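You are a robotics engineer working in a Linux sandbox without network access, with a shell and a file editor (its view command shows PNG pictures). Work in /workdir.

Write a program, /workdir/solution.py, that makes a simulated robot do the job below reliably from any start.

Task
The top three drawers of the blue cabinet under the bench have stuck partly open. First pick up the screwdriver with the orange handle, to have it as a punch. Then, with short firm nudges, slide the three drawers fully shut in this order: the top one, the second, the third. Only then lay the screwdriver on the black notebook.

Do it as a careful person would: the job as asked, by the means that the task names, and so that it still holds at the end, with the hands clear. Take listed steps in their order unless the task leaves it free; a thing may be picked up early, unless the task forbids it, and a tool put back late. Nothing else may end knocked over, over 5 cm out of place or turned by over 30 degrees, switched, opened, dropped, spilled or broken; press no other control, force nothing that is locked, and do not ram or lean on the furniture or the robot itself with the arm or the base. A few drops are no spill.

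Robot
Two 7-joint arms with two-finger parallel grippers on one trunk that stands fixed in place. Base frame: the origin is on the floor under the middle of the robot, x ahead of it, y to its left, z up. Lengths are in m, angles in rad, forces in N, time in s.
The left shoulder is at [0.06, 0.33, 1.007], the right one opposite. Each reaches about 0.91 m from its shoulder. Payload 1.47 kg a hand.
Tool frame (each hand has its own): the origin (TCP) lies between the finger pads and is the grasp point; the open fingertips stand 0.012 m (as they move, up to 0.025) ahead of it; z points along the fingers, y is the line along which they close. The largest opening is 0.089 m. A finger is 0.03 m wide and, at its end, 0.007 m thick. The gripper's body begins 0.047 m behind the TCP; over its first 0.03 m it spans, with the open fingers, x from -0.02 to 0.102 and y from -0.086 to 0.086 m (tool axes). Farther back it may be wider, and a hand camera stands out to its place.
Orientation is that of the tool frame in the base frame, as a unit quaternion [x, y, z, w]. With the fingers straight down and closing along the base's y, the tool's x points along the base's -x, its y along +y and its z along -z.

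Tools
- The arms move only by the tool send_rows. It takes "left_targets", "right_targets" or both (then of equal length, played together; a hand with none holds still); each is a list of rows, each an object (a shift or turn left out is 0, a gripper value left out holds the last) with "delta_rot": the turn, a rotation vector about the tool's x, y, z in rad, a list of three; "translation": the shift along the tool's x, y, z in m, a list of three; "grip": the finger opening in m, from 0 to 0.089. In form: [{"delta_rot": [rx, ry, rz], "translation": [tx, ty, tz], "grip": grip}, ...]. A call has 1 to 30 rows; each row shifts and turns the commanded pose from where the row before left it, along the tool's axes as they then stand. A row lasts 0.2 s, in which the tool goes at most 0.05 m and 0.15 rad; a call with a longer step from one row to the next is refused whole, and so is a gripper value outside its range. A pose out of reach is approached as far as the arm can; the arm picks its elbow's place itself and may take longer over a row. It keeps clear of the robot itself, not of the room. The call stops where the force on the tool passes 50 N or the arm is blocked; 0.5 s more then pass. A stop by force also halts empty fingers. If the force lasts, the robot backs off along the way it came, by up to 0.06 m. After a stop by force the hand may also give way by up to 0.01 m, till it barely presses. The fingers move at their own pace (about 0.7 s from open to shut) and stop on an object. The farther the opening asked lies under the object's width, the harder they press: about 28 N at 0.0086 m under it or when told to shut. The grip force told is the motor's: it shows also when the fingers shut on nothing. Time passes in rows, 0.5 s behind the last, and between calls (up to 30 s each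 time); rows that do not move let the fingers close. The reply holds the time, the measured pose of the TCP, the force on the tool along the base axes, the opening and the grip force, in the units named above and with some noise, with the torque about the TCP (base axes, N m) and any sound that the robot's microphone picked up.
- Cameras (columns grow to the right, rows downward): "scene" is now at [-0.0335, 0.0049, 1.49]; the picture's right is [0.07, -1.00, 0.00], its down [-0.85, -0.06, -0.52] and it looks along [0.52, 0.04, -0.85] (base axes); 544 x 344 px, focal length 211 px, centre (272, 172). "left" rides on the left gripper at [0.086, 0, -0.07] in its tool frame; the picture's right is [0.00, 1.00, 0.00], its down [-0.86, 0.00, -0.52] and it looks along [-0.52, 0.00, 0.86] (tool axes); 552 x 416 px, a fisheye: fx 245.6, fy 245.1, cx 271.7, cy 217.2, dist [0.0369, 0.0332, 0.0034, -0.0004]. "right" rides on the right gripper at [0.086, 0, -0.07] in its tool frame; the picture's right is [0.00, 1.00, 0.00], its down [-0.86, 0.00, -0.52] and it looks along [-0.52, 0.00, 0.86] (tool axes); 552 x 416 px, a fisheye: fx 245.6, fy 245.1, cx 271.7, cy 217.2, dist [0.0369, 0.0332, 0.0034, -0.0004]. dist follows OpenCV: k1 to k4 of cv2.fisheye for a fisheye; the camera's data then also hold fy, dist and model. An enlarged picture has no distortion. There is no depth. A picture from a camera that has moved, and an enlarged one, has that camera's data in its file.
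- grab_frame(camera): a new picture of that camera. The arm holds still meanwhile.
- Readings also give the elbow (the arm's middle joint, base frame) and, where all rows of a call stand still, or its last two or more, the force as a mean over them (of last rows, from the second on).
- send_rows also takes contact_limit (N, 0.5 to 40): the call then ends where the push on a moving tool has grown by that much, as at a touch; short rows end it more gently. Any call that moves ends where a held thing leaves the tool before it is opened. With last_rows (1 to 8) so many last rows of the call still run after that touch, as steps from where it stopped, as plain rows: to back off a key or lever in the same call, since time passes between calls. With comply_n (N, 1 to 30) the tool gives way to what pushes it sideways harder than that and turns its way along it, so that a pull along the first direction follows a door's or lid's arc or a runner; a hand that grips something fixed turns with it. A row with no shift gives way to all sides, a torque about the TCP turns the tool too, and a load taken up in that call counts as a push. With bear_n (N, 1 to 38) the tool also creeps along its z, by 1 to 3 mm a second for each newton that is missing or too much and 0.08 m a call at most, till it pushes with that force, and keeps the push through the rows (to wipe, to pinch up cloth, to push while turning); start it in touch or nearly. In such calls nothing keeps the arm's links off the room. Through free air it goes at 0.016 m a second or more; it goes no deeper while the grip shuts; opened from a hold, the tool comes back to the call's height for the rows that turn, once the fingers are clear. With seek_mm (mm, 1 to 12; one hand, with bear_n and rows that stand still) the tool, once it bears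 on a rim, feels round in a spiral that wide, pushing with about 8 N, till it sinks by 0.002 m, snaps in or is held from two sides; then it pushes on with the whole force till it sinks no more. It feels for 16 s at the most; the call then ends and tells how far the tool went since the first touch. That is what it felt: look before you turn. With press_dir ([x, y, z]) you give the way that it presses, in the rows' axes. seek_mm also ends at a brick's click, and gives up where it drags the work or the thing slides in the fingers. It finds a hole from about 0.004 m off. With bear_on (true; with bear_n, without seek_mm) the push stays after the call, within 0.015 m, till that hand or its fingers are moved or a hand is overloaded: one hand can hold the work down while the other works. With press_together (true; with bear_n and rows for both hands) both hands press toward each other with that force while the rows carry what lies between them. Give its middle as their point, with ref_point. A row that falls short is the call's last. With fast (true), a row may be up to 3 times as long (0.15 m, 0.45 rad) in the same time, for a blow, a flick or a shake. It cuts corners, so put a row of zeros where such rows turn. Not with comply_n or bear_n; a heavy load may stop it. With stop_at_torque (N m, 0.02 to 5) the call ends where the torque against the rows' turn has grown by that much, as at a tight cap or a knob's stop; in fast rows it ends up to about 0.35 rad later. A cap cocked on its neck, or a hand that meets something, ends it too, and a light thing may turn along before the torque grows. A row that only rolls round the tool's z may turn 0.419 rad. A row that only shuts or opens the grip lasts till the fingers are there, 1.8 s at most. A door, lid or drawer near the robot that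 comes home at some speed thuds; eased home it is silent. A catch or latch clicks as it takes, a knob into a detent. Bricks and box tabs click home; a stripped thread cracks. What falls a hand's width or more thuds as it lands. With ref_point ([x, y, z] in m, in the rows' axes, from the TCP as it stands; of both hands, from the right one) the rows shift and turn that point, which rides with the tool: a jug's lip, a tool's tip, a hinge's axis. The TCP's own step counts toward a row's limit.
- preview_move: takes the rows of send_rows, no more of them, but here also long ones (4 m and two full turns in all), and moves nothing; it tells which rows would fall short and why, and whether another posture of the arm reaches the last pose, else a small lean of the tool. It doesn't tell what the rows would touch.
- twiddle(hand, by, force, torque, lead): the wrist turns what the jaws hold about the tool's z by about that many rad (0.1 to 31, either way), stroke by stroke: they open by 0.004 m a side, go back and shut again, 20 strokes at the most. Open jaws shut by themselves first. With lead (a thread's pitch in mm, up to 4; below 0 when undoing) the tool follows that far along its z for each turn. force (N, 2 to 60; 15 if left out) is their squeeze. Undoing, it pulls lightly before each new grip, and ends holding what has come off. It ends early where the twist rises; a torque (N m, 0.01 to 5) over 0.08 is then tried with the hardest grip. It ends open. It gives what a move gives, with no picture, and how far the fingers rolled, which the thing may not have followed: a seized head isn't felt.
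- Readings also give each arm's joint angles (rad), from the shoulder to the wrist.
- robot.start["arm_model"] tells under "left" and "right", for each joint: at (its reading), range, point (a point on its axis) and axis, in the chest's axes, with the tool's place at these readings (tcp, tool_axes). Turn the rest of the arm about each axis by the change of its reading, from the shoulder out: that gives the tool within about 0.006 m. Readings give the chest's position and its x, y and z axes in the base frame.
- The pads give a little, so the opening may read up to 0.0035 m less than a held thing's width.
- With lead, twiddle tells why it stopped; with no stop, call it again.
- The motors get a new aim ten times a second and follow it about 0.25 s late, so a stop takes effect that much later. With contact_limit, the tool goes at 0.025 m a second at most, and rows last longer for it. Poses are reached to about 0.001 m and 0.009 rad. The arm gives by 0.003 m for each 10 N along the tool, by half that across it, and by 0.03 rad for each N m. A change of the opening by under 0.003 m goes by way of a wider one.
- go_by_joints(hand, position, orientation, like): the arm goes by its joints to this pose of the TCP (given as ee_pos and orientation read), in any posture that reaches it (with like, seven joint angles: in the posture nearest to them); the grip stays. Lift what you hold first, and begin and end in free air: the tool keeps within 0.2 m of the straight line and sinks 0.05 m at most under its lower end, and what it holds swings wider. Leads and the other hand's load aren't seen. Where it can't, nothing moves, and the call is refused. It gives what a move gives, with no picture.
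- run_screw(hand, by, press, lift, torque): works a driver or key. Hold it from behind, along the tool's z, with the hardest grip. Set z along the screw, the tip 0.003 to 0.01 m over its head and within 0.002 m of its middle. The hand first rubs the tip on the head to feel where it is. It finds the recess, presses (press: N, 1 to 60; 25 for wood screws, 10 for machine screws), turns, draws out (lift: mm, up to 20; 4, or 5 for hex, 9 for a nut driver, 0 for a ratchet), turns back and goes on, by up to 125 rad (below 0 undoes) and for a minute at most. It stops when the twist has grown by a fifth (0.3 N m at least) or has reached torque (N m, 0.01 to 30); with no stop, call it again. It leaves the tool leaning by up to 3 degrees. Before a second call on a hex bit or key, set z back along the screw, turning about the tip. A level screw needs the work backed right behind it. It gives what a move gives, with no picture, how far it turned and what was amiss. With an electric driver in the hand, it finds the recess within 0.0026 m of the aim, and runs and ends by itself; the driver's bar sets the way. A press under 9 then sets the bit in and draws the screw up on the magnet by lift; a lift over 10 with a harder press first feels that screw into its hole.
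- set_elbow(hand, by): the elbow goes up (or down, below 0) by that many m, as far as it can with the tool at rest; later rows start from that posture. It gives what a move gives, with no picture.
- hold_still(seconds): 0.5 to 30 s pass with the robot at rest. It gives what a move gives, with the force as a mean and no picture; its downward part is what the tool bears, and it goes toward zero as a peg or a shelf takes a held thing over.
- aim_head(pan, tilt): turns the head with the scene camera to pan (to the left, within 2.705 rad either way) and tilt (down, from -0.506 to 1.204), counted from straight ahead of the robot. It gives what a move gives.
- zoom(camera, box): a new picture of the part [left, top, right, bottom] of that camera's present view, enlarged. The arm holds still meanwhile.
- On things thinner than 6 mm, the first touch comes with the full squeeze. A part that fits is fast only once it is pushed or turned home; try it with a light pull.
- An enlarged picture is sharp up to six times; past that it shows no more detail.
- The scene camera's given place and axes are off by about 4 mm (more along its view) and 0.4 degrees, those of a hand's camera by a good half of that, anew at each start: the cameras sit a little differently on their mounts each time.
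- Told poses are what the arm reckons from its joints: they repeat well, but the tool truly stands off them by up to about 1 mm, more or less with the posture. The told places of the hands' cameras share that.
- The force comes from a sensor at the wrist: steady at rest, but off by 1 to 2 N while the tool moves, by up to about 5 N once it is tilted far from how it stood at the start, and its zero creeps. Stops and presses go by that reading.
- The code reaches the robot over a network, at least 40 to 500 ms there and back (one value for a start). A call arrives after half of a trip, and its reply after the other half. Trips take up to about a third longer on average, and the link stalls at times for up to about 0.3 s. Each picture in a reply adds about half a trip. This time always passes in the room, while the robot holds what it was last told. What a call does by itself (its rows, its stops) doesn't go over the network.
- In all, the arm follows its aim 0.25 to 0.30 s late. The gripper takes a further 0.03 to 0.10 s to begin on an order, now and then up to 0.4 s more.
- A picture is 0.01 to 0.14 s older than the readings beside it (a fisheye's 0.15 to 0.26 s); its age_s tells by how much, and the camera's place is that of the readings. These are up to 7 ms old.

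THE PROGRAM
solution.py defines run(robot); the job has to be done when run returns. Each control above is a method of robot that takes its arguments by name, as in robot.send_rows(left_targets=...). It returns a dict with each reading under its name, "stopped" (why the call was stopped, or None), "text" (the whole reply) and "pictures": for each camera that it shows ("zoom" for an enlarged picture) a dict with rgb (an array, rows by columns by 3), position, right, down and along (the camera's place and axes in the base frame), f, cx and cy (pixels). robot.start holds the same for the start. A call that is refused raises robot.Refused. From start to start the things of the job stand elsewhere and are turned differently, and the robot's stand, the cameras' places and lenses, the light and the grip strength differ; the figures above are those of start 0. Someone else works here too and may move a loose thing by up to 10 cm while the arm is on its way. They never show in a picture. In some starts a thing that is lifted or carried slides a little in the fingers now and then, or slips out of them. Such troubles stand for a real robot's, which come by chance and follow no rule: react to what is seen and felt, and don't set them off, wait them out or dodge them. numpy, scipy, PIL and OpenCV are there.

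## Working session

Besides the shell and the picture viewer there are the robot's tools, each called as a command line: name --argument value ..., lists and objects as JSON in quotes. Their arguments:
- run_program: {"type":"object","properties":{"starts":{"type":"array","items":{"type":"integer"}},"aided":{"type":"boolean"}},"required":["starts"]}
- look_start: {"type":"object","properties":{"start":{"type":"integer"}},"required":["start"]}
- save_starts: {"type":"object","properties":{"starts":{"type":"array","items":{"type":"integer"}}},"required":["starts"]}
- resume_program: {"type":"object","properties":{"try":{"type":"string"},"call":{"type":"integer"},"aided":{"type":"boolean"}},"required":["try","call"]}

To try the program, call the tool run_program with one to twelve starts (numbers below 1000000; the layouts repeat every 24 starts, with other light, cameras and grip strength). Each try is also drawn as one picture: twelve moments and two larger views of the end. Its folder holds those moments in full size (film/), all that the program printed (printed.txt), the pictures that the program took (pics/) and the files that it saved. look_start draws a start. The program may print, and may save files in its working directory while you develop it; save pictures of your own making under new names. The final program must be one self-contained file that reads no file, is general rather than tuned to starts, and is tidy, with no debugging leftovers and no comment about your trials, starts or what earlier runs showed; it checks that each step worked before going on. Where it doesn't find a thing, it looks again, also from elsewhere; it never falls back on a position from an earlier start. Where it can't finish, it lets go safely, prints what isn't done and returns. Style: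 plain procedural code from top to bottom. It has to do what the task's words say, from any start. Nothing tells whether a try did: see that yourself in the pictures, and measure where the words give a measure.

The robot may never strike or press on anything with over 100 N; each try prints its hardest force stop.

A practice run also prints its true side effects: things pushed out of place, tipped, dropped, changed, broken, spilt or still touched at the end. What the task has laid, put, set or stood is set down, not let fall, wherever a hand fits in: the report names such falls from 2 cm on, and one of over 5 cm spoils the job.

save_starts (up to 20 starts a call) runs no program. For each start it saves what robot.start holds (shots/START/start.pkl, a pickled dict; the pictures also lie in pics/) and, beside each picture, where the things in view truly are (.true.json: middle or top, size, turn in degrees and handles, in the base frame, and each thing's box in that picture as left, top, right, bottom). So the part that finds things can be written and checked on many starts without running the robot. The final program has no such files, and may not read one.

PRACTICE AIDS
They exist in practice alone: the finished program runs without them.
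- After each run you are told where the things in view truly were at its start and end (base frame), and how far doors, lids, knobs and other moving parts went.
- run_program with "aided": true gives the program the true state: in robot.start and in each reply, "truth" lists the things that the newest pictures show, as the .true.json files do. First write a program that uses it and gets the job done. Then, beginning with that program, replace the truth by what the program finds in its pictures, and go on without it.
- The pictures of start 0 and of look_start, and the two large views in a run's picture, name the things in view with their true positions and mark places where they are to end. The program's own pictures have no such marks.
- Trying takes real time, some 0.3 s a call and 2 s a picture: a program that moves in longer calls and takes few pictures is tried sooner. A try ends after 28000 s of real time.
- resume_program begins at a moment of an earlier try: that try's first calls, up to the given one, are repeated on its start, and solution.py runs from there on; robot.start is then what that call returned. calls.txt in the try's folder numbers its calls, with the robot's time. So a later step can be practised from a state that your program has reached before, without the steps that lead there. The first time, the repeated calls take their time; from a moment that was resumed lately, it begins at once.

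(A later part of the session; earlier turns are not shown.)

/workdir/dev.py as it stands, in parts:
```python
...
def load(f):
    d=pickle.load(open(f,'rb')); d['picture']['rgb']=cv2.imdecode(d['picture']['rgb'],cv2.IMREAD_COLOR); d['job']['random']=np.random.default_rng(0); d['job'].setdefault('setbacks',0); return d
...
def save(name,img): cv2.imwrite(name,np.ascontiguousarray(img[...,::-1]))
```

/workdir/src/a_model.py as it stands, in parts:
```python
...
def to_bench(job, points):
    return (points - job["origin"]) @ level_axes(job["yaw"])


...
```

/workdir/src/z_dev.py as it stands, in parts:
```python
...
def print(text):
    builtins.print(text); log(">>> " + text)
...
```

```bash
cd /workdir && cat src/e_steps.py src/z_dev.py
```

```text
# ---------------------------------------------------------------- the steps of the job

def find_workplace(job):
    """Find the bench's edge and the cabinet; if they are not in view, swing the hands' cameras about."""
    if find_bench(job, [job["robot"].start["pictures"][hand] for hand in HANDS]):
        return
    for yaw, tilt in ((0.0, 0.3), (0.5, 0.0), (-0.5, 0.0), (0.0, -0.3)):
        for hand in HANDS:
            slide(job, hand, pose_now(job, hand)[0], facing_down(yaw, tilt))
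        if find_bench(job, [look(job, hand) for hand in HANDS]):
            return
    raise Stuck("the bench and the cabinet were not found")


def overview(job, hand, along, wanted):
    """Look over the bench from before it, and note where the wanted things are. Tells which were seen."""
    park(job, OTHER[hand])
    travel(job, hand, plan_overview(job, hand, along))
    picture = look(job, hand)
    refine_edge(job, [picture])
    seen = set()
    for name, find in (("book", find_notebook), ("lying", find_screwdriver), ("openings", find_openings)):
        found = find(job, picture) if name in wanted else None
        if found is not None:
            job[name] = found
            seen.add(name)
    if "openings" in seen:
        job["centred"] = job["centred"] or centre_cabinet(job, picture, job["openings"][0])
        job["shut"] &= job["openings"] < 0.02
        job["openings"] = np.where(job["shut"], 0.0, np.maximum(job["openings"], 0.0))
    return seen


def survey(job, *wanted):
    """Look from one place after another until all that is wanted has been seen."""
    missing = set(wanted)
    for along in (0.05, 0.3, -0.2, 0.15, -0.08, 0.42, -0.35):
        side = from_bench(job, -0.25, along, 0.0)[1]
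        if job["holder"]:
            job["hand"] = job["holder"]
        elif job["hand"] is None or abs(side) > 0.25:
            job["hand"] = "left" if side > 0 else "right"
        try:
            missing -= overview(job, job["hand"], along, wanted)
        except Setback as setback:
            print(f"Looking from elsewhere: {setback}.")
        if not missing:
            return
    names = {"openings": "the drawers' pulls", "book": "the notebook", "lying": "the screwdriver"}
    raise Stuck(" and ".join(names[name] for name in sorted(missing)) + " could not be found")


def see_hold(job, needed=True):
    """Measure how the screwdriver sits in the fingers now."""
    hand = job["holder"]
    for _ in range(2):
        hold = find_hold(job, look(job, hand), hand, (job["hold"][0] - job["bias"], job["hold"][1]))
        if hold is not None:
            job["hold"] = (hold[0] + job["bias"], hold[1])
            return
        command(job, job["robot"].hold_still, seconds=0.5)
    if needed:
        raise Setback("the handle is not to be made out in the fingers")


def same_pose(first, second, distance, angle):
    return np.linalg.norm(first[0] - second[0]) < distance and first[1] @ second[1] > np.cos(angle)


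def rise_and_look(job, hand, position):
    slide(job, hand, position)
    job["lying"] = find_screwdriver(job, look(job, hand))


def reach_handle(job, grasp, firm):
    """Bring the open fingers down round the handle. Gives the plan, with the screwdriver's pose as seen from near."""
    hand = job["hand"] = grasp[0]
    lying, job["lying"] = job["lying"], None
    park(job, OTHER[hand])
    plan = plan_pick(job, *grasp, lying, firm, here=True)
    set_grip(job, hand, plan["gap"])
    travel(job, hand, plan)
    seen = find_screwdriver(job, look(job, hand))
    if seen is None or not same_pose(seen, lying, 0.02, 0.2):
        job["lying"] = seen
        raise Setback("the screwdriver is not where it was")

    above, grip, rotation = grasp_poses(seen, *grasp[1:], *plan["variant"])
    slide(job, hand, above + 0.4 * (grip - above), rotation)
    slide(job, hand, grip, rotation, contact_limit=6)
    there, shares, _ = fit_lying(job, look(job, hand), seen[0], yaw_of(seen[1]))
    down = np.linalg.norm(pose_now(job, hand)[0] - grip) < 0.005
    if not (down and max(shares) > 0.7 and same_pose(there, seen, 0.01, 0.15)):
        rise_and_look(job, hand, above)
        raise Setback("the fingers did not come down round the handle")
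    return dict(plan, lying=seen, start=above, end=grip)


def drag_nearer(job):
    """Where no firm grasp reaches the screwdriver, pinch it anyhow and draw it over the bench to a better place."""
    picks = rate_picks(job, firm=False)
    if not picks:
        job["lying"] = None
        raise Setback("no grasp reaches the screwdriver")
    grasp = picks[0][1]
    hand, plan = grasp[0], reach_handle(job, grasp, firm=False)
    if set_grip(job, hand, 0.0)[hand + "_finger_gap"] > HELD_GAP[0]:
        slide(job, hand, plan["end"] + plan_drag(job, hand, plan["lying"]) + 0.002 * UP, step=0.005, contact_limit=8)
    set_grip(job, hand, plan["gap"])
    rise_and_look(job, hand, pose_now(job, hand)[0] + plan["start"] - plan["end"])


def pick_up(job, grasp):
    """Take the screwdriver by its grip, and lift it if it sits in the fingers as planned."""
    hand, plan = grasp[0], reach_handle(job, grasp, firm=True)
    planned, hold = planned_hold(*grasp[1:], plan["variant"][0]), None
    if HELD_GAP[0] < set_grip(job, hand, 0.0)[hand + "_finger_gap"] < HELD_GAP[1]:
        hold = find_hold(job, look(job, hand), hand, planned)
    if hold is None or not same_pose(hold, planned, 0.011, 0.15):
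        set_grip(job, hand, plan["gap"])
        rise_and_look(job, hand, plan["start"])
        raise Setback("the fingers did not close squarely on the handle")
    # The handle still lies on the bench, so an error in its height is the camera's and is taken out from now on.
    position, rotation = pose_now(job, hand)
    error = np.clip(plan["lying"][0] - position - rotation @ hold[0], -0.007, 0.007)[2]
    job["bias"] = error * rotation[2] * [1, 0, 1]
    job["holder"], job["hold"] = hand, (hold[0] + job["bias"], hold[1])
    slide(job, hand, plan["start"])
    see_hold(job)


def nudge(job, hand, length):
    """One short push toward the cabinet and back off the lip; a faster one would set the drawer's contents rolling."""
    inward = heading(job["yaw"]) @ pose_now(job, hand)[1]
    push = (DRAW_BACK + length) / 2
    return send(job, hand, [{"translation": (step * inward).tolist()} for step in (push, push, 0.0, -DRAW_BACK)])


def nudge_home(job, plan, drawer):
    """Nudge a drawer along the planned stroke; ends early if the screwdriver has shifted too far for that plan."""
    hand, inward, rotation = job["holder"], heading(job["yaw"]), plan["rotation"]
    home = plan["end"] + rotation @ tip_of(job["hold"])

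    def tool_place(short):
        return home - short * inward - rotation @ tip_of(job["hold"])

    nudges = int(np.ceil(max(job["openings"][drawer] - EASE, 0.0) / NUDGE))
    stops = np.linspace(job["openings"][drawer], EASE, nudges + 1)
    heard = ""
    for before, after in zip(stops, stops[1:]):
        see_hold(job)
        if np.linalg.norm(tool_place(0.0) - plan["end"]) > 0.015:
            return
        slide(job, hand, tool_place(before + DRAW_BACK), rotation)
        heard += nudge(job, hand, before - after)["text"]
        job["openings"][drawer] = after
    slide(job, hand, tool_place(EASE), rotation)
    touch = slide(job, hand, tool_place(-3 * EASE), rotation, step=0.0015, contact_limit=5)
    # A drawer clicks as it comes home. One that was home already is silent, but then its stop is felt.
    felt = touch["stopped"] and np.linalg.norm(tool_place(0.0) - pose_now(job, hand)[0]) < 2 * EASE
    if not ("click" in heard + touch["text"] or (felt and nudges <= 1)):
        raise Setback(f"the {DRAWERS[drawer]} drawer was not heard or felt to come home")
    job["openings"][drawer], job["shut"][drawer] = 0.0, True


def shut_drawer(job):
    """Bring the tip before the highest open drawer and nudge it. Gives False if this hold cannot do it."""
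    hand, drawer = job["holder"], int(np.argmin(job["shut"]))
    plan = plan_nudges(job, hand, job["hold"], drawer, here=True)
    if not (np.isfinite(plan["cost"]) and measurable(job["hold"]) and abs(job["hold"][1][2]) < 0.85):
        return False
    travel(job, hand, plan)
    try:
        nudge_home(job, plan, drawer)
    except Setback as setback:
        slide(job, hand, plan["start"], plan["rotation"])
        survey(job, "openings")
        raise setback
    slide(job, hand, pose_now(job, hand)[0] - 0.03 * heading(job["yaw"]))
    return True


def set_down(job, plan):
    """From above its place, lower the screwdriver until it rests, let go and rise."""
    hand = job["holder"]
    above, rest, rotation = approach_poses(job["hold"], *plan["lying"], plan["lean"])
    slide(job, hand, rest + 0.25 * (above - rest), rotation)
    stopped = slide(job, hand, rest - 0.011 * UP, rotation, step=0.002, contact_limit=4)["stopped"]
    if not stopped or pose_now(job, hand)[0][2] > rest[2] + 0.015:
        slide(job, hand, above)
        raise Setback("the screwdriver did not come to rest where it should")
    job["holder"] = None
    set_grip(job, hand, NARROW_GAP)
    rise_and_look(job, hand, above)


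def rest_on_bench(job, again=True):
    """Set the screwdriver on a free part of the bench; with `again`, where a better grasp can take it."""
    plan = plan_resting(job, job["holder"], job["hold"], again)
    travel(job, job["holder"], plan)
    see_hold(job, needed=False)
    set_down(job, plan)


def lay_on_notebook(job):
    """Lay the screwdriver on the notebook. Gives False if this hold cannot do it."""
    hand = job["holder"]
    plan = plan_laying(job, hand, job["hold"], here=True)
    if not np.isfinite(plan["cost"]):
        return False
    travel(job, hand, plan)
    planned, hold = job["book"], job["hold"]
    seen = find_notebook(job, look(job, hand))
    if seen is None:
        survey(job, "book")
        raise Setback("the notebook is not where it was")
    job["book"] = seen
    see_hold(job)
    if (np.linalg.norm(seen[0] - planned[0]) > 0.025 or abs(np.sin(seen[1] - planned[1])) > 0.2
            or not same_pose(hold, job["hold"], 0.012, 0.12)):
        raise Setback("the notebook or the screwdriver has shifted")
    plan["lying"] = (plan["lying"][0] + seen[0] - planned[0], plan["lying"][1])
    set_down(job, plan)
    return True


def lies_on_notebook(job):
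    """Take the hand away and look. From afar the screwdriver's ends look alike, so the near view gives its direction."""
    near = job["lying"]
    survey(job, "book", "lying")
    if near is not None and np.linalg.norm(near[0] - job["lying"][0]) < 0.03:
        job["lying"] = near
    grip, axis = job["lying"]
    return on_notebook(job, grip) and on_notebook(job, grip + MIDDLE * axis, 0.03)


def next_step(job):
    """Do whatever comes next; gives True when the job is seen to be done."""
    if job["holder"] is None:
        if job["lying"] is None:
            survey(job, "book", "lying")
        grasp = choose_grasp(job)
        if grasp is None:
            drag_nearer(job)
        else:
            pick_up(job, grasp)
    elif not job["shut"].all():
        if job["setbacks"] == 3 or not shut_drawer(job):
            rest_on_bench(job)
        elif job["shut"].all():
            survey(job, "openings", "book")
    elif not lay_on_notebook(job):
        rest_on_bench(job)
    else:
        return lies_on_notebook(job)
    return False


def work(job):
    """Take step after step until the job is done; after a setback, go on from how things then stand."""
    find_workplace(job)
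    survey(job, "openings", "book", "lying")
    for _ in range(40):
        stage = (job["holder"], job["shut"].sum())
        try:
            if next_step(job):
                return
            if (job["holder"], job["shut"].sum()) != stage:
                job["setbacks"] = 0
        except Setback as setback:
            print(f"Trying again: {setback}.")
            job["setbacks"] += 1
            if job["setbacks"] > 6:
                break
    raise Stuck("too many steps went wrong")


def let_go(job):
    """Set the screwdriver down on the bench, if it is held, and take that hand away."""
    for _ in range(3):
        hand = job["holder"]
        if hand is None:
            return
        try:
            rest_on_bench(job, again=False)
            park(job, hand)
        except Setback as setback:
            print(f"While letting go: {setback}.")


def run(robot):
    job = {"robot": robot, "reading": robot.start, "arms": {hand: build_arm(robot.start, hand) for hand in HANDS},
           "random": np.random.default_rng(0), "setbacks": 0, "hand": None, "centred": False,
           "openings": np.full(len(DRAWERS), 0.14), "shut": np.zeros(len(DRAWERS), bool),
           "book": None, "lying": None, "holder": None, "hold": None, "bias": None}
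    try:
        work(job)
    except (Stuck, Setback) as reason:
        let_go(job)
        undone = [f"shutting the {name} drawer" for name, shut in zip(DRAWERS, job["shut"]) if not shut]
        print(f"Stopped, as {reason}. Not done: {', '.join(undone + ['laying the screwdriver on the notebook'])}.")
    else:
        print("Done: the three drawers are shut and the screwdriver lies on the notebook.")


# ================================================================ development only
import pickle, time
np.set_printoptions(precision=3, suppress=True, linewidth=200)
DEV = {"n": 0}
import builtins
def log(text):
    with open("log.txt", "a") as f: f.write(text + "\n")
def print(text):
    builtins.print(text); log(">>> " + text)
def dev_truth(reply):
    return {t["name"]: t for t in reply.get("truth", [])}
def look(job, hand):
    reply = job["robot"].grab_frame(camera=hand)
    DEV["n"] += 1; DEV["truth"] = dev_truth(reply)
    import sys
    who = sys._getframe(1).f_code.co_name
    keep = {k: v for k, v in job.items() if k not in ("robot", "random")}
    keep["reading"] = {k: v for k, v in job["reading"].items() if k not in ("pictures",)}
    pic = dict(reply["pictures"][hand]); pic["rgb"] = cv2.imencode(".png", pic["rgb"])[1]
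    pickle.dump({"job": keep, "hand": hand, "picture": pic, "truth": DEV["truth"], "who": who}, open(f"look_{DEV['n']:03d}_{who}.pkl", "wb"))
    return reply["pictures"][hand]
def dev_wrap(name, after):
    inner = globals()[name]
    def outer(*a, **k):
        t = time.process_time(); r = inner(*a, **k)
        try: text = after(r, *a, **k)
        except Exception as e: text = f"dev error {e!r}"
        if text is not None: log(f"[{a[0]['reading']['clock']:6.1f} #{DEV['n']}] {name} {text} ({time.process_time() - t:.1f}s)")
        return r
    globals()[name] = outer
def dev_sd():
    t = DEV.get("truth", {}).get("cross screwdriver")
    if t is None: return None
    g, c = np.array(t["handles"][0]), np.array(t["centre"])
    return g, c, t
def dev_hold(r, job, picture, hand, guess):
    if r is None: return "None"
    p, R = pose_now(job, hand); text = f"mid {(r[0]+(0 if job["holder"] is None else job["bias"]))*1000} pitch {np.degrees(np.arcsin(r[1][2])):.1f}"
    if dev_sd():
        g, c, t = dev_sd(); a = unit(c - g)
        text += f" true mid {(g - p) @ R*1000} pitch {np.degrees(np.arcsin((a @ R)[2]) + REST_PITCH):.1f} y {(a @ R)[1]:.2f} " + " ".join(f"{x['now']}" for n, x in DEV["truth"].items() if "drawer" in n)
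    return text
def dev_lying(r, job, picture):
    if r is None: return "None"
    text = f"{to_bench(job, r[0])} {np.degrees(yaw_of(r[1])):.0f}"
    if dev_sd():
        g, c, t = dev_sd(); text += f" err {(r[0] - g) * 1000} {np.degrees(wrap(yaw_of(r[1]) - np.radians(t['yaw']))):.1f}"
    return text
def dev_book(r, job, picture):
    if r is None: return "None"
    text = f"{to_bench(job, r[0])} {np.degrees(r[1]):.0f}"
    t = DEV.get("truth", {}).get("notebook")
    if t: text += f" err {(r[0] - t['centre'])[:2] * 1000} {(np.degrees(r[1]) - t['yaw']) % 180 - 90:.1f}"
    return text
def dev_plan(r, job, hand, *a, **k):
    return f"{hand} cost {r['cost']:.2f} {r.get('start')} q {r.get('joints')}" if k.get("here", True) and (k.get("here") or len(a) < 2 or a[-1] is True or a[-1] is False) else None
def dev_command(r, job, control, **a):
    if "like" in a:
        e = joints_now(job, a["hand"]) - a["like"]
        arm = job["arms"][a["hand"]]; d = np.abs(arm_centres(arm, joints_now(job, a["hand"])) - arm_centres(arm, np.array(a["like"]))).max()
        return f"joints {a['hand']} off {np.abs(e).max():.3f} {d:.3f} {np.array(a['like'])} {r['stopped'] or ''}"
    h = "left" if "left_targets" in a else "right"
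    if r["stopped"] or "heard" in r["text"] or "contact_limit" in a:
        return f"{h} {to_bench(job, pose_now(job, h)[0])} F {r[h + '_contact_force']} gap {r[h + '_finger_gap']} {(r['stopped'] or '')[:18]} {r['text'][r['text'].find('heard'):][:40].splitlines()[0] if 'heard' in r['text'] else ''}"
dev_wrap("find_hold", dev_hold); dev_wrap("find_screwdriver", dev_lying); dev_wrap("find_notebook", dev_book)
dev_wrap("find_openings", lambda r, job, p: f"{r} eye {to_bench(job, p['position'])} origin {job['origin']} yaw {np.degrees(job['yaw']):.2f}")
dev_wrap("centre_cabinet", lambda r, job, *a: f"{r} origin {job['origin']}")
dev_wrap("choose_grasp", lambda r, job: f"{r}")
dev_wrap("search_path", lambda r, job, hand, ends, boxes, margin: f"{hand} FAILED {len(boxes)} {margin}" if r is None else None)
dev_wrap("plan_pick", lambda r, job, *a, **k: f"{r['cost']:.2f} gap {r.get('gap')} variant {r.get('variant')}" if k.get("here") else None)
dev_wrap("fit_lying", lambda r, job, p, *a: f"{dev_lying(r[0], job, p)} shares {np.array(r[1])}" if __import__("sys")._getframe(2).f_code.co_name == "reach_handle" else None)
dev_wrap("travel", lambda r, job, hand, plan: f"{hand} cost {plan['cost']:.2f} at {to_bench(job, plan['start'])} q {plan['joints']}")
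dev_wrap("command", dev_command)
dev_wrap("go_to", lambda r, job, hand, joints, halvings=3: f"halved {halvings}" if halvings < 3 else None)
def dev_nudges(r, job, hand, hold, drawer, here=False):
    if here and "index" in r:
        R = level_axes(job["yaw"]).T @ r["rotation"]
        return f"{drawer} cost {r['cost']:.2f} axis {R @ hold[1]} fingers {R[:, 2]} hinge load {np.cross(R @ hold[1], R[:, 1])[0]:.2f}"
dev_wrap("plan_nudges", dev_nudges)
dev_wrap("plan_drag", lambda r, job, hand, lying: f"{hand} shift {r @ level_axes(job['yaw'])}")
dev_wrap("drag_nearer", lambda r, job: f"done, now {None if job['lying'] is None else to_bench(job, job['lying'][0])}")
```

```bash
cd /workdir && cat src/b_see.py
```

```text
# ---------------------------------------------------------------- seeing

def project(picture, points):
    """Pixels of points in a hand's fisheye picture, and their angles off its axis."""
    offset = points - picture["position"]
    x, y, z = offset @ picture["right"], offset @ picture["down"], offset @ picture["along"]
    radius = np.hypot(x, y) + 1e-9
    angle = np.arctan2(radius, z)
    scale = angle * np.polyval([*picture["dist"][::-1], 1], angle ** 2) / radius
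    return np.stack([picture["cx"] + picture["f"] * scale * x, picture["cy"] + picture["fy"] * scale * y], -1), angle


def sample(job, picture, image, points):
    """What `image` shows at a grid of points; NaN where they are out of view or behind the robot."""
    pixels, angle = project(picture, points)
    values = cv2.remap(image.astype(np.float32), pixels.astype(np.float32), None, cv2.INTER_LINEAR,
                       borderValue=float("nan"))
    centres, radii = (np.concatenate(parts) for parts in zip(*(body_now(job, hand) for hand in HANDS)))
    offset = centres - picture["position"]
    distance = np.linalg.norm(offset, axis=1)
    ahead = (distance > 0.05) & (distance > radii) & (offset @ picture["along"] > 0)
    cosines = unit(points - picture["position"]) @ unit(offset[ahead]).T
    hidden = (cosines > np.sqrt(1 - (radii[ahead] / distance[ahead]) ** 2)).any(-1)
    values[hidden | (angle > 1.08)] = np.nan
    return values


def log_colours(picture):
    """Logarithms of red, green and blue, with the picture's colour cast taken out."""
    colours = np.log(cv2.GaussianBlur(picture["rgb"].astype(np.float32), (0, 0), 0.6) + 6)
    grey = colours.mean(-1, keepdims=True)
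    lit = (grey[..., 0] > np.percentile(grey, 50)) & (picture["rgb"].max(-1) < 252)
    return colours - np.median((colours - grey)[lit], axis=0)


def blueness(picture):
    red, _, blue = np.moveaxis(log_colours(picture), -1, 0)
    return ((blue - red > 0.4) & (red < np.log(75))).astype(np.float32)


def orangeness(picture):
    red, green, blue = np.moveaxis(log_colours(picture), -1, 0)
    hue_fits = (red - green > 0.45 * (green - blue)) & (green - blue > 0.2 * (red - green)) & (red > np.log(35))
    pale = np.clip((red - np.log(110)) / 0.5, 0, 1)
    return np.clip((red - blue) / (0.5 - 0.25 * pale) * 2 - 1.5, 0, 1) * hue_fits


def known_mean(values, axis):
    return np.nansum(values, axis) / np.maximum(np.isfinite(values).sum(axis), 1)


def find_bench(job, pictures):
    """Set the bench frame by the longest straight step from dark to bright at the height of the bench top."""
    cell = 0.004
    x, y = np.meshgrid(np.arange(-0.4, 1.4, cell), np.arange(-1.2, 1.2, cell), indexing="ij")
    plans = [sample(job, picture, log_colours(picture).mean(-1), np.stack([x, y, np.full_like(x, BENCH_TOP)], -1))
             for picture in pictures]
    u, v = np.meshgrid(np.arange(0.2, 0.95, cell), np.arange(-0.9, 0.9, 0.012), indexing="ij")
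    best = (0.0, 0.0, 0.0)
    for yaw in np.radians(np.arange(-75, 75.1, 1.0)):
        rows = ((u * np.cos(yaw) - v * np.sin(yaw) - x[0, 0]) / cell).astype(np.float32)
        columns = ((u * np.sin(yaw) + v * np.cos(yaw) - y[0, 0]) / cell).astype(np.float32)
        strips = np.array([cv2.remap(plan, columns, rows, cv2.INTER_LINEAR, borderValue=float("nan"))
                           for plan in plans])
        steps = np.nansum(np.clip(strips[:, 4:] - strips[:, :-4], -0.6, 0.6), (0, 2))
        best = max(best, (steps.max(), yaw, u[np.argmax(steps) + 2, 0]))
    job["yaw"], job["origin"] = best[1], best[2] * heading(best[1])
    if not refine_edge(job, pictures):
        return False
    u, v = np.meshgrid(np.arange(-0.16, -0.01, cell), np.arange(-1.0, 1.0, cell), indexing="ij")
    blue = sum(np.nan_to_num(sample(job, picture, blueness(picture), from_bench(job, u + 0.06, v, LIP_MIDDLE[0])))
               for picture in pictures)
    cover = ndimage.uniform_filter1d(np.minimum(blue.sum(0), 3) / 3, int(CABINET_WIDE / cell))
    job["origin"] = from_bench(job, 0.0, np.median(v[0, cover > cover.max() - 0.02]), 0.0)
    return cover.max() > 0.4


def refine_edge(job, pictures):
    """Fit the bench frame closely to the edge of the top; a first guess may lie on the foot of its front band."""
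    u, v = np.meshgrid(np.arange(-0.02, 0.0425, 0.001), np.arange(-0.6, 0.6, 0.01), indexing="ij")
    found = []
    for picture in pictures:
        light = sample(job, picture, picture["rgb"].mean(-1), from_bench(job, u, v, BENCH_TOP))
        for profile, along in zip(light.T, v[0]):
            if np.isfinite(profile).all() and profile[-8:].mean() > 1.5 * profile[:12].mean():
                slope = ndimage.gaussian_filter1d(profile, 1.5, order=1)
                weight = np.maximum(slope - 0.6 * slope.max(), 0)
                found.append((along, weight @ u[:, 0] / weight.sum()))
    if len(found) < 25:
        return False
    along, depth = np.array(found).T
    weight = np.ones(len(found))
    for _ in range(6):
        slope, offset = np.polyfit(along, depth, 1, w=weight)
        weight = 1 / np.hypot(1, (depth - slope * along - offset) / 0.001)
    job["origin"], job["yaw"] = from_bench(job, offset, 0.0, 0.0), job["yaw"] - np.arctan(slope)
    return True


def find_openings(job, picture):
    """How far each drawer stands out, from the front edges of the silver pulls under the bench; None if unclear."""
    eye_u, _, eye_z = to_bench(job, picture["position"])
    slopes = np.arange((0.05 - eye_u) / (eye_z - 0.775), (-0.2 - eye_u) / (eye_z - 0.55), -0.001)
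    slope, v = np.meshgrid(slopes, np.linspace(-0.22, 0.22, 45), indexing="ij")
    points, colours = from_bench(job, eye_u + slope * (eye_z - 0.66), v, 0.66), log_colours(picture)
    red, blue = (sample(job, picture, colours[..., channel], points) for channel in (0, 2))
    seen = np.isfinite(red).sum(1) >= 5
    if seen.mean() < 0.7:
        return None
    red, blue = (np.interp(np.arange(len(seen)), np.flatnonzero(seen), np.nanmedian(rows[seen], 1))
                 for rows in (red, blue))
    edges = find_peaks(-ndimage.gaussian_filter1d(red, 3, order=1), height=0.008)[0]
    edges, openings = edges[red[edges] > red.max() - 1.7], []
    for height in LIP_MIDDLE:
        places = eye_u + slopes * (eye_z - height - LIP_TALL / 2)
        for edge in edges[places[edges] < LIP_SHUT + 0.006]:
            pull = (places > places[edge]) & (places < places[edge] + 0.6 * PULL_DEEP)
            if (blue - red)[pull].max() < 0.3 and red[pull].min() > red[edge] - 0.8:
                break
        else:
            return None
        openings.append(LIP_SHUT - places[edge])
        edges = edges[places[edges] < places[edge] - 0.6 * PULL_DEEP]
    return np.array(openings)


def centre_cabinet(job, picture, opening):
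    """Move the bench frame along the edge to the middle of the top pull, where silver lies before blue."""
    cell, lip, top = 0.003, LIP_SHUT - opening, LIP_MIDDLE[0] + LIP_TALL / 2
    u, v = np.meshgrid(np.linspace(0.008, 0.026, 5), np.arange(-0.6, 0.6, cell), indexing="ij")
    red = log_colours(picture)[..., 0]
    step = known_mean(sample(job, picture, red, from_bench(job, lip + u, v, top))
                      - sample(job, picture, red, from_bench(job, lip + PULL_DEEP + u, v, top)), 0)
    cover = ndimage.uniform_filter1d(np.clip(step, 0, 0.8) / 0.8, int(PULL_LONG / cell))
    job["origin"] = from_bench(job, 0.0, v[0, np.argmax(cover)], 0.0)
    return cover.max() > 0.75


def find_notebook(job, picture):
    """Middle of the top and yaw of the long side of the dark rectangle on the bench; None if unseen."""
    cell, top = 0.004, BENCH_TOP + BOOK_THICK
    grey = log_colours(picture).mean(-1)
    u, v = np.meshgrid(np.arange(-0.06, 0.34, cell), np.arange(-0.85, 0.85, cell), indexing="ij")
    plan = sample(job, picture, grey, from_bench(job, u, v, top - BOOK_THICK / 2))
    plan[(u < 0.0) | (u > 0.265)] = np.nan
    side, along = np.repeat([[1, 0], [0, 1], [-1, 0], [0, -1]], 16, axis=0), np.tile(np.linspace(-0.9, 0.9, 16), 4)
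    outline = (side + along[:, None] * side[:, ::-1]) * [BOOK_LONG / 2, BOOK_WIDE / 2]

    def contrast(middle, yaw, reach):
        turn = level_axes(yaw)[:2, :2]
        inside, outside = (ndimage.map_coordinates(
            plan, np.moveaxis((middle[..., None, :] + (outline + way * reach * side) @ turn.T - [u[0, 0], v[0, 0]])
                              / cell, -1, 0), order=1, cval=np.nan) for way in (-1, 1))
        return np.clip(outside - inside, -0.45, 0.45) / 0.45

    middles = np.stack([u, v], -1)[25:75:2, ::2].reshape(-1, 2)
    scores = [(np.nansum(contrast(middles, yaw, 0.012), -1), yaw) for yaw in np.radians(np.arange(0, 180, 6))]
    score, yaw = max(scores, key=lambda pair: pair[0].max())
    start = np.array([*middles[np.argmax(score)], yaw])
    fit = minimize(lambda pose: -np.nansum(contrast(pose[:2], pose[2], 0.005)), start, method="Nelder-Mead",
                   options={"initial_simplex": np.vstack([start, start + np.diag([0.006, 0.006, 0.06])])}).x
    edges = contrast(fit[:2], fit[2], 0.009).reshape(4, -1)
    plain = np.nansum(edges, 1) > 4
    if np.nansum(edges) < 22 or np.nanmean(edges) < 0.65 or not (plain[::2].any() and plain[1::2].any()):
        return None
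    return from_bench(job, fit[0], fit[1], top), job["yaw"] + fit[2]


def fit_handle(picture, pose_of, top, starts, steps, doubt=lambda values: 0.0):
    """Fit a drawing of the handle, with a flat side toward `top`, to the orange in a picture.

    Gives the pose, the shares of the drawn butt and collar that lie on orange, and the area that fits.
    """
    ring = heading(np.linspace(0, 2 * np.pi, 24, endpoint=False))[:, :2]
    ring = ring / np.linalg.norm(ring, HANDLE_SQUARE, axis=1, keepdims=True) * [1, HANDLE_FLAT]
    along, half_width = np.array([outline for _, outline in HANDLE_PARTS]).reshape(-1, 2).T[..., None]

    def outlines(values):
        middle, axis = pose_of(values)
        across = unit(np.cross(top, axis))
        points = middle + along * axis + half_width * (ring @ [across, np.cross(axis, across)])[:, None]
        pixels = project(picture, points)[0].swapaxes(0, 1).reshape(len(HANDLE_PARTS), -1, 2)
        distances = np.abs(along.reshape(len(HANDLE_PARTS), -1).mean(1) - (picture["position"] - middle) @ axis)
        return pixels, np.argsort(-distances)

    corners = np.concatenate([outlines(start)[0].reshape(-1, 2) for start in starts])
    size = np.ptp(corners, axis=0)
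    low, scale = corners.min(0) - 0.2 * size.max(), 300 / size.max()
    shape = tuple(int(n) for n in (size + 0.4 * size.max()) * scale)
    # Gleams and shade bite into the orange, so missing orange counts less against a pose than found orange for it.
    gain = cv2.warpAffine(1.35 * orangeness(picture).astype(np.float32) - 0.35,
                          np.column_stack([scale * np.eye(2), -scale * low]), shape)
    orange = max((gain > 0.3).sum(), 1)

    def drawing(values):
        pixels, far_to_near = outlines(values)
        canvas = np.zeros(gain.shape, np.uint8)
        for part in far_to_near:
            hull = cv2.convexHull(np.round(np.clip((pixels[part] - low) * scale, -2000, 2000) * 16).astype(np.int32))
            cv2.fillConvexPoly(canvas, hull, int(part + 1) * HANDLE_PARTS[part][0], shift=4)
        return canvas

    def misfit(values):
        canvas = drawing(values)
        return doubt(values) - cv2.mean(gain, canvas)[0] * cv2.countNonZero(canvas) / orange

    def descend(start, reach):
        simplex = np.vstack([start, start + reach * np.diag(steps)])
        return minimize(misfit, start, method="Nelder-Mead",
                        options={"initial_simplex": simplex, "xatol": 2e-4, "fatol": 1e-3, "maxfev": 300}).x

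    best = descend(min((descend(start, 1) for start in sorted(starts, key=misfit)[:4]), key=misfit), -0.5)
    canvas = drawing(best)
    shares = [(gain[canvas == label] > 0.3).sum() / max((canvas == label).sum(), 1) for label in (1, 3)]
    return pose_of(best), shares, gain[canvas > 0].sum() / scale ** 2


def on_notebook(job, point, margin=0.0):
    if job["book"] is None:
        return np.zeros(point.shape[:-1], bool)
    local = (point - job["book"][0]) @ level_axes(job["book"][1])
    return (np.abs(local[..., :2]) < np.array([BOOK_LONG, BOOK_WIDE]) / 2 - margin).all(-1)


def fit_lying(job, picture, middle, yaw):
    """Fit the handle as it lies on the bench or the notebook, beginning near this place and yaw."""
    height = BENCH_TOP + REST_HEIGHT + BOOK_THICK * on_notebook(job, middle)
    starts = [np.array([*(middle + along * heading(yaw))[:2], yaw + turn])
              for along in np.linspace(-0.012, 0.012, 7) for turn in (-0.06, 0.0, 0.06)]
    return fit_handle(picture, lambda values: (np.array([*values[:2], height]), heading(values[2], REST_PITCH)), UP,
                      starts, [0.004, 0.004, 0.06])


def find_screwdriver(job, picture):
    """Pose of the screwdriver lying on the bench, from its two orange ends; None if unseen."""
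    cell = 0.002
    u, v = np.meshgrid(np.arange(-0.05, 0.36, cell), np.arange(-0.85, 0.85, cell), indexing="ij")
    points = from_bench(job, u, v, BENCH_TOP + REST_HEIGHT)
    labels, count = ndimage.label(np.nan_to_num(sample(job, picture, orangeness(picture), points)) > 0.5)
    spots = [points[labels == label].mean(0) for label in range(1, count + 1)
             if 5e-5 < (labels == label).sum() * cell ** 2 < 4e-3]
    best = (0.0, None)
    for butt, collar in itertools.permutations(spots, 2):
        if 0.055 < np.linalg.norm(collar - butt) < 0.12:
            pose, shares, area = fit_lying(job, picture, 0.55 * butt + 0.45 * collar, yaw_of(collar - butt))
            if min(shares) > 0.2 and max(shares) > 0.6 and area > best[0]:
                best = (area, pose)
    return best[1]


def find_hold(job, picture, hand, guess):
    """The screwdriver's pose in the tool frame, seen by the hand that holds it; None if unseen.

    The handle may slide along the pads and turn about them, but it stays square to them and about as deep.
    """
    position, rotation = pose_now(job, hand)
    way = np.sign(guess[1][0])

    def pose_of(values):
        axis = unit(np.array([way * np.cos(values[3]), values[4], np.sin(values[3])]))
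        return position + rotation @ values[:3], rotation @ axis

    def doubt(values):
        return 0.004 * (((values - expected) / [0.008, 0.005, 0.003, 0.2, 0.015]) ** 2).sum()

    expected = np.array([*guess[0], np.arcsin(guess[1][2]), 0.0])
    starts = [expected + [slide, 0.0, depth, pitch, 0.0] for slide in np.linspace(-0.015, 0.015, 7)
              for depth in (-0.004, 0.0, 0.004) for pitch in np.linspace(-0.5, 0.5, 11)]
    (middle, axis), shares, _ = fit_handle(picture, pose_of, rotation[:, 2], starts,
                                           [0.003, 0.002, 0.003, 0.05, 0.02], doubt)
    if max(shares) < 0.7:
        return None
    return (middle - position) @ rotation * [1, 0, 1], axis @ rotation
```

```bash
cd /workdir && cat lg.sh dev.py t_shift.py; ./lg.sh 030_start50 | head -60; python3 t_shift.py '030*'; ls runs/030_start50 runs/030_start50/film
```

```text
#!/bin/sh
grep -v 'command joints\|plan_path' /workdir/runs/$1/log.txt | sed 's/  */ /g; s/np.float64//' | cut -c1-170
import glob,pickle,sys,time
exec(''.join(open(f'/workdir/src/{n}.py').read() for n in ('a_model','b_see','c_plan')))
np.set_printoptions(precision=3,suppress=True,linewidth=190)
def load(f):
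    d=pickle.load(open(f,'rb')); d['picture']['rgb']=cv2.imdecode(d['picture']['rgb'],cv2.IMREAD_COLOR); d['job']['random']=np.random.default_rng(0); d['job'].setdefault('setbacks',0); return d
def overlay(picture,pose,scale=4,box=None):
    img=cv2.resize(picture['rgb'],None,fx=scale,fy=scale,interpolation=cv2.INTER_CUBIC).copy()
    ring = np.linspace(0, 2 * np.pi, 30, endpoint=False)[:, None, None]
    middle,axis=pose; across=unit(np.cross(axis,picture['position']-middle)); allp=[]
    for o,outl in HANDLE_PARTS:
        along,radius=np.array(outl).T[...,None]
        P=middle+along*axis+radius*(np.cos(ring)*across+np.sin(ring)*np.cross(axis,across))
        px=(project(picture,P)[0].reshape(-1,2)+0.5)*scale-0.5; allp.append(px)
        cv2.polylines(img,[cv2.convexHull(np.round(px).astype(np.int32))],True,(0,255,0) if o else (0,120,255),1,cv2.LINE_AA)
    t=(project(picture,middle+TIP*axis)[0]+0.5)*scale; cv2.circle(img,tuple(int(x) for x in t),5,(255,0,255),1); allp.append(t[None])
    a=np.concatenate(allp); lo=np.maximum(a.min(0)-80,0).astype(int); hi=(a.max(0)+80).astype(int)
    return img[lo[1]:hi[1],lo[0]:hi[0]]
def save(name,img): cv2.imwrite(name,np.ascontiguousarray(img[...,::-1]))
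import glob,pickle,sys,numpy as np
for run in sorted(sum((glob.glob(f'runs/{p}') for p in sys.argv[1].split(',')),[])):
    first={}; last={}; out=[]
    for f in sorted(glob.glob(run+'/look*')):
        d=pickle.load(open(f,'rb'))
        for n,t in d['truth'].items():
            if 'drawer' in n or 'screwdriver' in n or t['centre'][2]<0.85: continue
            c=np.array(t['centre'])
            if n in last and np.linalg.norm(c-last[n])>0.0025: out.append(f"{n} {np.round((c-last[n])*1000)} at {f[-24:-4]} t={d['job']['reading']['clock']}")
            last[n]=c
    if out: print(run,out)
[ 5.2 #0] travel left cost 0.68 at [-0.231 0.775 1.12 ] q [ 0.235 -0.815 -0.676 2.06 -0.481 1.75 -2.702] (0.0s)
[ 8.3 #0] travel right cost 0.12 at [-0.144 0.05 1.217] q [ 1.481 -0.704 -0.35 1.946 -0.581 1.69 -2.067] (0.0s)
[ 8.3 #1] find_notebook [0.128 0.365 0.913] 75 err [-3.352 -2.935] -0.3 (1.2s)
[ 8.3 #1] find_screwdriver [0.227 0.166 0.915] -82 err [ 0.005 -2.41 0. ] -0.0 (0.5s)
[ 8.3 #1] find_openings [0.078 0.097 0.118] eye [-0.25 0.049 1.25 ] origin [ 0.478 -0.196 0. ] yaw -0.21 (0.0s)
[ 8.3 #1] centre_cabinet True origin [ 0.478 -0.208 0. ] (0.0s)
[ 8.3 #1] choose_grasp ('right', 1, (0.065)) (6.9s)
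[ 8.3 #1] plan_pick 5.32 gap 0.045 variant [0.17 0. 0. ] (0.0s)
[ 31.4 #1] travel right cost 5.32 at [0.217 0.177 1.019] q [ 0.666 0.828 -0.489 0.785 0.321 1.422 1.772] (0.1s)
[ 31.4 #2] find_screwdriver [0.23 0.179 0.915] -83 err [ 2.801 -1.855 0. ] -0.7 (0.5s)
[ 36.3 #2] command right [0.228 0.179 0.929] F [0.2, -0.3, -0.1] gap 0.0445 (0.0s)
[ 36.3 #3] fit_lying [0.231 0.179 0.915] -84 err [ 3.371 -2.041 0. ] -1.9 shares [0.489 0.903] (0.2s)
[ 38.5 #4] find_hold mid [-1.459 0. 17.804] pitch 2.2 true mid [-1.884 -0.376 14.672] pitch 3.4 y 0.03 0.08 0.1 0.12 (0.3s)
>>> Trying again: the screwdriver slipped out of the fingers.
[ 53.8 #4] travel right cost 0.91 at [-0.144 0.05 1.217] q [ 1.44 -0.728 -0.337 1.963 -0.575 1.69 -2.096] (0.1s)
[ 53.8 #5] find_notebook [0.128 0.375 0.913] 74 err [-3.119 -4.326] -0.6 (1.1s)
[ 53.8 #5] find_screwdriver [0.256 0.191 0.915] -75 err [ 3.967 -2.388 -2. ] 3.9 (0.4s)
[ 53.8 #5] choose_grasp None (0.2s)
>>> Trying again: no grasp reaches the screwdriver.
[ 57.2 #5] travel right cost 0.55 at [-0.144 0.05 1.217] q [ 1.441 -0.726 -0.338 1.962 -0.575 1.69 -2.094] (0.0s)
[ 57.2 #6] find_notebook [0.128 0.375 0.913] 74 err [-3.024 -4.383] -0.6 (1.2s)
[ 57.2 #6] find_screwdriver [0.256 0.191 0.915] -75 err [ 3.757 -1.504 -2. ] 4.0 (0.4s)
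[ 57.2 #6] choose_grasp None (0.2s)
>>> Trying again: no grasp reaches the screwdriver.
[ 60.6 #6] travel right cost 0.43 at [-0.144 0.05 1.217] q [ 1.44 -0.727 -0.337 1.962 -0.575 1.69 -2.096] (0.0s)
[ 60.6 #7] find_notebook [0.128 0.375 0.913] 74 err [-3.007 -4.361] -0.6 (1.1s)
[ 60.6 #7] find_screwdriver [0.255 0.191 0.915] -75 err [ 2.962 -1.694 -2. ] 4.0 (0.4s)
[ 60.6 #7] choose_grasp None (0.2s)
>>> Trying again: no grasp reaches the screwdriver.
[ 64.5 #7] travel right cost 0.91 at [-0.144 0.05 1.137] q [ 1.406 -0.835 -0.368 2.252 -0.613 1.518 -2.028] (0.0s)
[ 64.5 #8] find_notebook [0.128 0.374 0.913] 74 err [-4.415 -5.558] -0.8 (1.1s)
[ 64.5 #8] find_screwdriver [0.258 0.192 0.915] -74 err [ 5.295 -1.045 -2. ] 4.6 (0.4s)
[ 64.5 #8] choose_grasp None (0.2s)
>>> Trying again: no grasp reaches the screwdriver.
[ 68.2 #8] travel right cost 0.21 at [-0.144 0.05 1.217] q [ 1.441 -0.728 -0.336 1.963 -0.575 1.691 -2.094] (0.0s)
[ 68.2 #9] find_notebook [0.128 0.375 0.913] 74 err [-3.475 -4.706] -0.9 (1.2s)
[ 68.2 #9] find_screwdriver [0.256 0.191 0.915] -75 err [ 4.364 -2.342 -2. ] 3.9 (0.5s)
[ 68.2 #9] choose_grasp None (0.2s)
>>> Trying again: no grasp reaches the screwdriver.
[ 72.3 #9] travel right cost 0.95 at [-0.152 0.05 1.118] q [ 1.394 -0.77 -0.436 2.205 -0.473 1.553 -2.098] (0.0s)
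[ 72.3 #10] find_notebook [0.127 0.373 0.913] 74 err [-5.899 -6.209] -1.0 (1.0s)
[ 72.3 #10] find_screwdriver [0.256 0.191 0.915] -74 err [ 2.046 -1.863 -2. ] 4.7 (0.4s)
[ 72.3 #10] choose_grasp None (0.2s)
>>> Trying again: no grasp reaches the screwdriver.
>>> Stopped, as too many steps went wrong. Not done: shutting the top drawer, shutting the second drawer, shutting the third drawer, laying the screwdriver on the noteboo
runs/030_start50:
calls.txt
film
film.png
log.txt
look_001_overview.pkl
look_002_reach_handle.pkl
look_003_reach_handle.pkl
look_004_pick_up.pkl
look_005_overview.pkl
look_006_overview.pkl
look_007_overview.pkl
look_008_overview.pkl
look_009_overview.pkl
look_010_overview.pkl
pics
printed.txt
solution.py

runs/030_start50/film:
00_0s.png
01_5s.png
02_19s.png
03_25s.png
04_31s.png
05_37s.png
06_42s.png
07_48s.png
08_54s.png
09_61s.png
10_68s.png
11_73s.png
```

```bash
cd /workdir && python3 - <<'E'
from dev import *
d=load('runs/030_start50/look_005_overview.pkl')
img=cv2.resize(d['picture']['rgb'],None,fx=2,fy=2,interpolation=cv2.INTER_CUBIC)
d2=load('runs/030_start50/look_002_reach_handle.pkl')
img2=cv2.resize(d2['picture']['rgb'],None,fx=2,fy=2,interpolation=cv2.INTER_CUBIC)
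save('tmp.png',np.vstack([img[:500],img2]))
job=d['job']
for n,t in d['truth'].items(): print(n, to_bench(job,np.array(t['centre'])), t.get('size'), t.get('yaw'))
print(job['origin'],job['yaw'])
E
./lg.sh 030_start42 | tail -22; ./lg.sh 030_start52 | tail -22
```

```text
cross screwdriver [0.262 0.138 0.91 ] [0.204, 0.034, 0.031] -79.0
top drawer cabinet drawer [0.115 0.008 0.706] None None
second drawer cabinet drawer [0.095 0.008 0.634] None None
third drawer cabinet drawer [0.075 0.008 0.562] None None
notebook [0.132 0.379 0.906] [0.155, 0.21, 0.013] 165.0
[ 0.478 -0.208  0.   ] -0.0036087868909588667
[ 147.9 #16] command right [-0.122 -0.013 0.746] F [-1.1, -0.3, -0.6] gap 0.0327 stopped in row 7 ( (0.0s)
[ 149.1 #16] plan_nudges 2 cost 0.94 axis [ 1. 0. -0.] fingers [0.341 0.94 0. ] hinge load -0.00 (0.2s)
[ 161.3 #16] travel right cost 0.94 at [-0.277 -0.193 0.592] q [-1.55 1.403 0.26 2.072 0.43 1.169 -1.472] (1.0s)
[ 161.3 #17] find_hold mid [-0.496 0. 15.05 ] pitch 20.7 true mid [ 1.67 -0.66 12.593] pitch 24.3 y -0.07 0.0 -0.0 0.12 (0.3s)
[ 165.7 #18] find_hold mid [-1.015 0. 14.943] pitch 21.4 true mid [ 1.084 0.137 11.851] pitch 24.3 y -0.07 0.0 -0.0 0.0934 (0.4s)
[ 169.2 #19] find_hold mid [-0.705 0. 15.231] pitch 21.1 true mid [ 1.159 -0.156 12.833] pitch 23.3 y -0.07 0.0 -0.0 0.0697 (0.3s)
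[ 172.7 #20] find_hold mid [-0.86 0. 15.33] pitch 21.4 true mid [ 1.48 -0.371 12.525] pitch 23.3 y -0.05 0.0 -0.0 0.0486 (0.3s)
[ 176.1 #21] find_hold mid [-1.045 0. 15.32 ] pitch 21.5 true mid [ 0.768 0.129 11.845] pitch 24.3 y -0.07 0.0 -0.0 0.0258 0.0 (0.3s)
[ 179.6 #21] command right [-0.159 -0.199 0.593] F [-0.3, 0.4, -1.0] gap 0.0313 heard: click (0.0s)
[ 182.8 #21] command right [-0.146 -0.199 0.593] F [-0.2, 0.4, -0.9] gap 0.0313 stopped in row 6 ( (0.0s)
[ 198.9 #21] travel right cost 0.63 at [-0.144 0.05 1.217] q [ 0.673 -0.441 0.045 1.853 -0.227 1.439 -2.432] (0.8s)
[ 198.9 #22] find_notebook [0.152 0.374 0.913] 72 err [-5.553 -7.56 ] 0.9 (1.2s)
[ 198.9 #22] find_openings [ 0.001 -0.002 -0.002] eye [-0.247 0.05 1.249] origin [ 0.528 -0.16 0. ] yaw 0.17 (0.0s)
[ 208.4 #22] travel right cost 1.71 at [0.078 0.331 1.032] q [ 0.744 0.816 -0. 0.765 -0.001 1.25 0.006] (0.0s)
[ 208.4 #23] find_notebook [0.152 0.385 0.913] 70 err [-5.337 3.344] -0.7 (1.2s)
[ 208.4 #24] find_hold mid [-0.648 0. 15.14 ] pitch 21.6 true mid [ 0.755 -0.486 12.236] pitch 25.8 y -0.06 0.0 -0.0 -0.0 (0.3s)
[ 216.6 #24] command right [0.088 0.351 0.942] F [-0.1, -0.3, 0.5] gap 0.0292 stopped in row 15 (0.0s)
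[ 219.7 #25] find_screwdriver [0.091 0.354 0.928] 42 err [-1.884 2.305 -1. ] -2.8 (0.4s)
[ 229.7 #25] travel right cost 0.61 at [-0.144 0.05 1.217] q [ 1.513 -0.534 -0.475 1.83 -0.567 1.589 -2.141] (0.0s)
[ 229.7 #26] find_notebook [0.152 0.375 0.913] 71 err [-5.202 -6.353] 0.2 (1.1s)
[ 229.7 #26] find_screwdriver [0.09 0.346 0.928] 41 err [-2.652 -5.503 -1. ] -4.1 (0.5s)
>>> Done: the three drawers are shut and the screwdriver lies on the notebook.
[ 110.6 #15] find_hold mid [ 1.636 0. 10.206] pitch 0.9 true mid [ 4.543 -0.16 10.902] pitch 2.1 y 0.01 -0.0 -0.0 0.0713 (0.3s)
[ 114.5 #16] find_hold mid [ 1.517 0. 10.399] pitch 1.1 true mid [ 4.232 -0.262 11.189] pitch 1.1 y 0.01 -0.0 -0.0 0.0491 (0.3s)
[ 118.5 #17] find_hold mid [ 0.861 0. 11.036] pitch 1.6 true mid [ 4.252 -0.399 11.082] pitch 2.0 y 0.01 -0.0 -0.0 0.027 (0.3s)
[ 122.3 #17] command right [-0.156 -0.249 0.592] F [-0.3, 0.3, -1.1] gap 0.0333 heard: click (0.0s)
[ 125.7 #17] command right [-0.143 -0.249 0.592] F [-0.7, 0.4, -1.3] gap 0.0333 stopped in row 6 ( (0.0s)
[ 142.3 #17] travel right cost 0.51 at [-0.144 0.05 1.217] q [ 0.026 -0.567 0.592 1.831 0.097 1.472 -2.544] (0.9s)
[ 142.3 #18] find_notebook [0.118 0.267 0.913] 96 err [-2.774 -1.104] -0.0 (1.1s)
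[ 142.3 #18] find_openings [ 0.004 -0.001 0.001] eye [-0.249 0.049 1.25 ] origin [ 0.479 -0.109 0. ] yaw -0.06 (0.0s)
[ 151.8 #18] travel right cost 2.78 at [0.1 0.214 1.029] q [ 0.769 0.773 -0.035 0.774 -0.132 1.519 -0.679] (0.0s)
[ 151.8 #19] find_notebook None (1.2s)
[ 158.6 #19] travel right cost 0.45 at [-0.144 0.05 1.217] q [ 0.887 -0.42 0.058 1.823 -0.282 1.511 -2.213] (0.0s)
[ 158.6 #20] find_notebook [0.119 0.271 0.913] 97 err [0.624 2.459] 0.6 (1.1s)
>>> Trying again: the notebook is not where it was.
[ 164.9 #20] travel right cost 2.82 at [0.111 0.214 1.029] q [ 0.727 0.708 -0.021 0.898 -0.078 1.387 -1.24 ] (0.0s)
[ 164.9 #21] find_notebook [0.118 0.266 0.913] 96 err [-0.936 -2.504] 0.3 (1.1s)
[ 164.9 #22] find_hold mid [ 0.749 -0. 10.873] pitch 1.4 true mid [ 4.172 0.136 11.221] pitch 1.2 y -0.01 -0.0 -0.0 -0.0 (0.3s)
[ 173.9 #22] command right [0.116 0.211 0.941] F [0.1, 0.1, 0.4] gap 0.0333 stopped in row 14 (0.0s)
[ 177.3 #23] find_screwdriver [0.124 0.214 0.928] 112 err [ 1.57 -2.925 0. ] 1.6 (0.4s)
[ 182.2 #23] travel right cost 0.35 at [-0.144 0.05 1.217] q [ 0.886 -0.417 0.057 1.82 -0.283 1.51 -2.212] (0.0s)
[ 182.2 #24] find_notebook [0.118 0.268 0.913] 97 err [-2.229 0.142] -0.4 (1.2s)
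[ 182.2 #24] find_screwdriver [0.125 0.214 0.928] 111 err [ 2.352 -1.67 0. ] 0.7 (0.5s)
>>> Done: the three drawers are shut and the screwdriver lies on the notebook.
```

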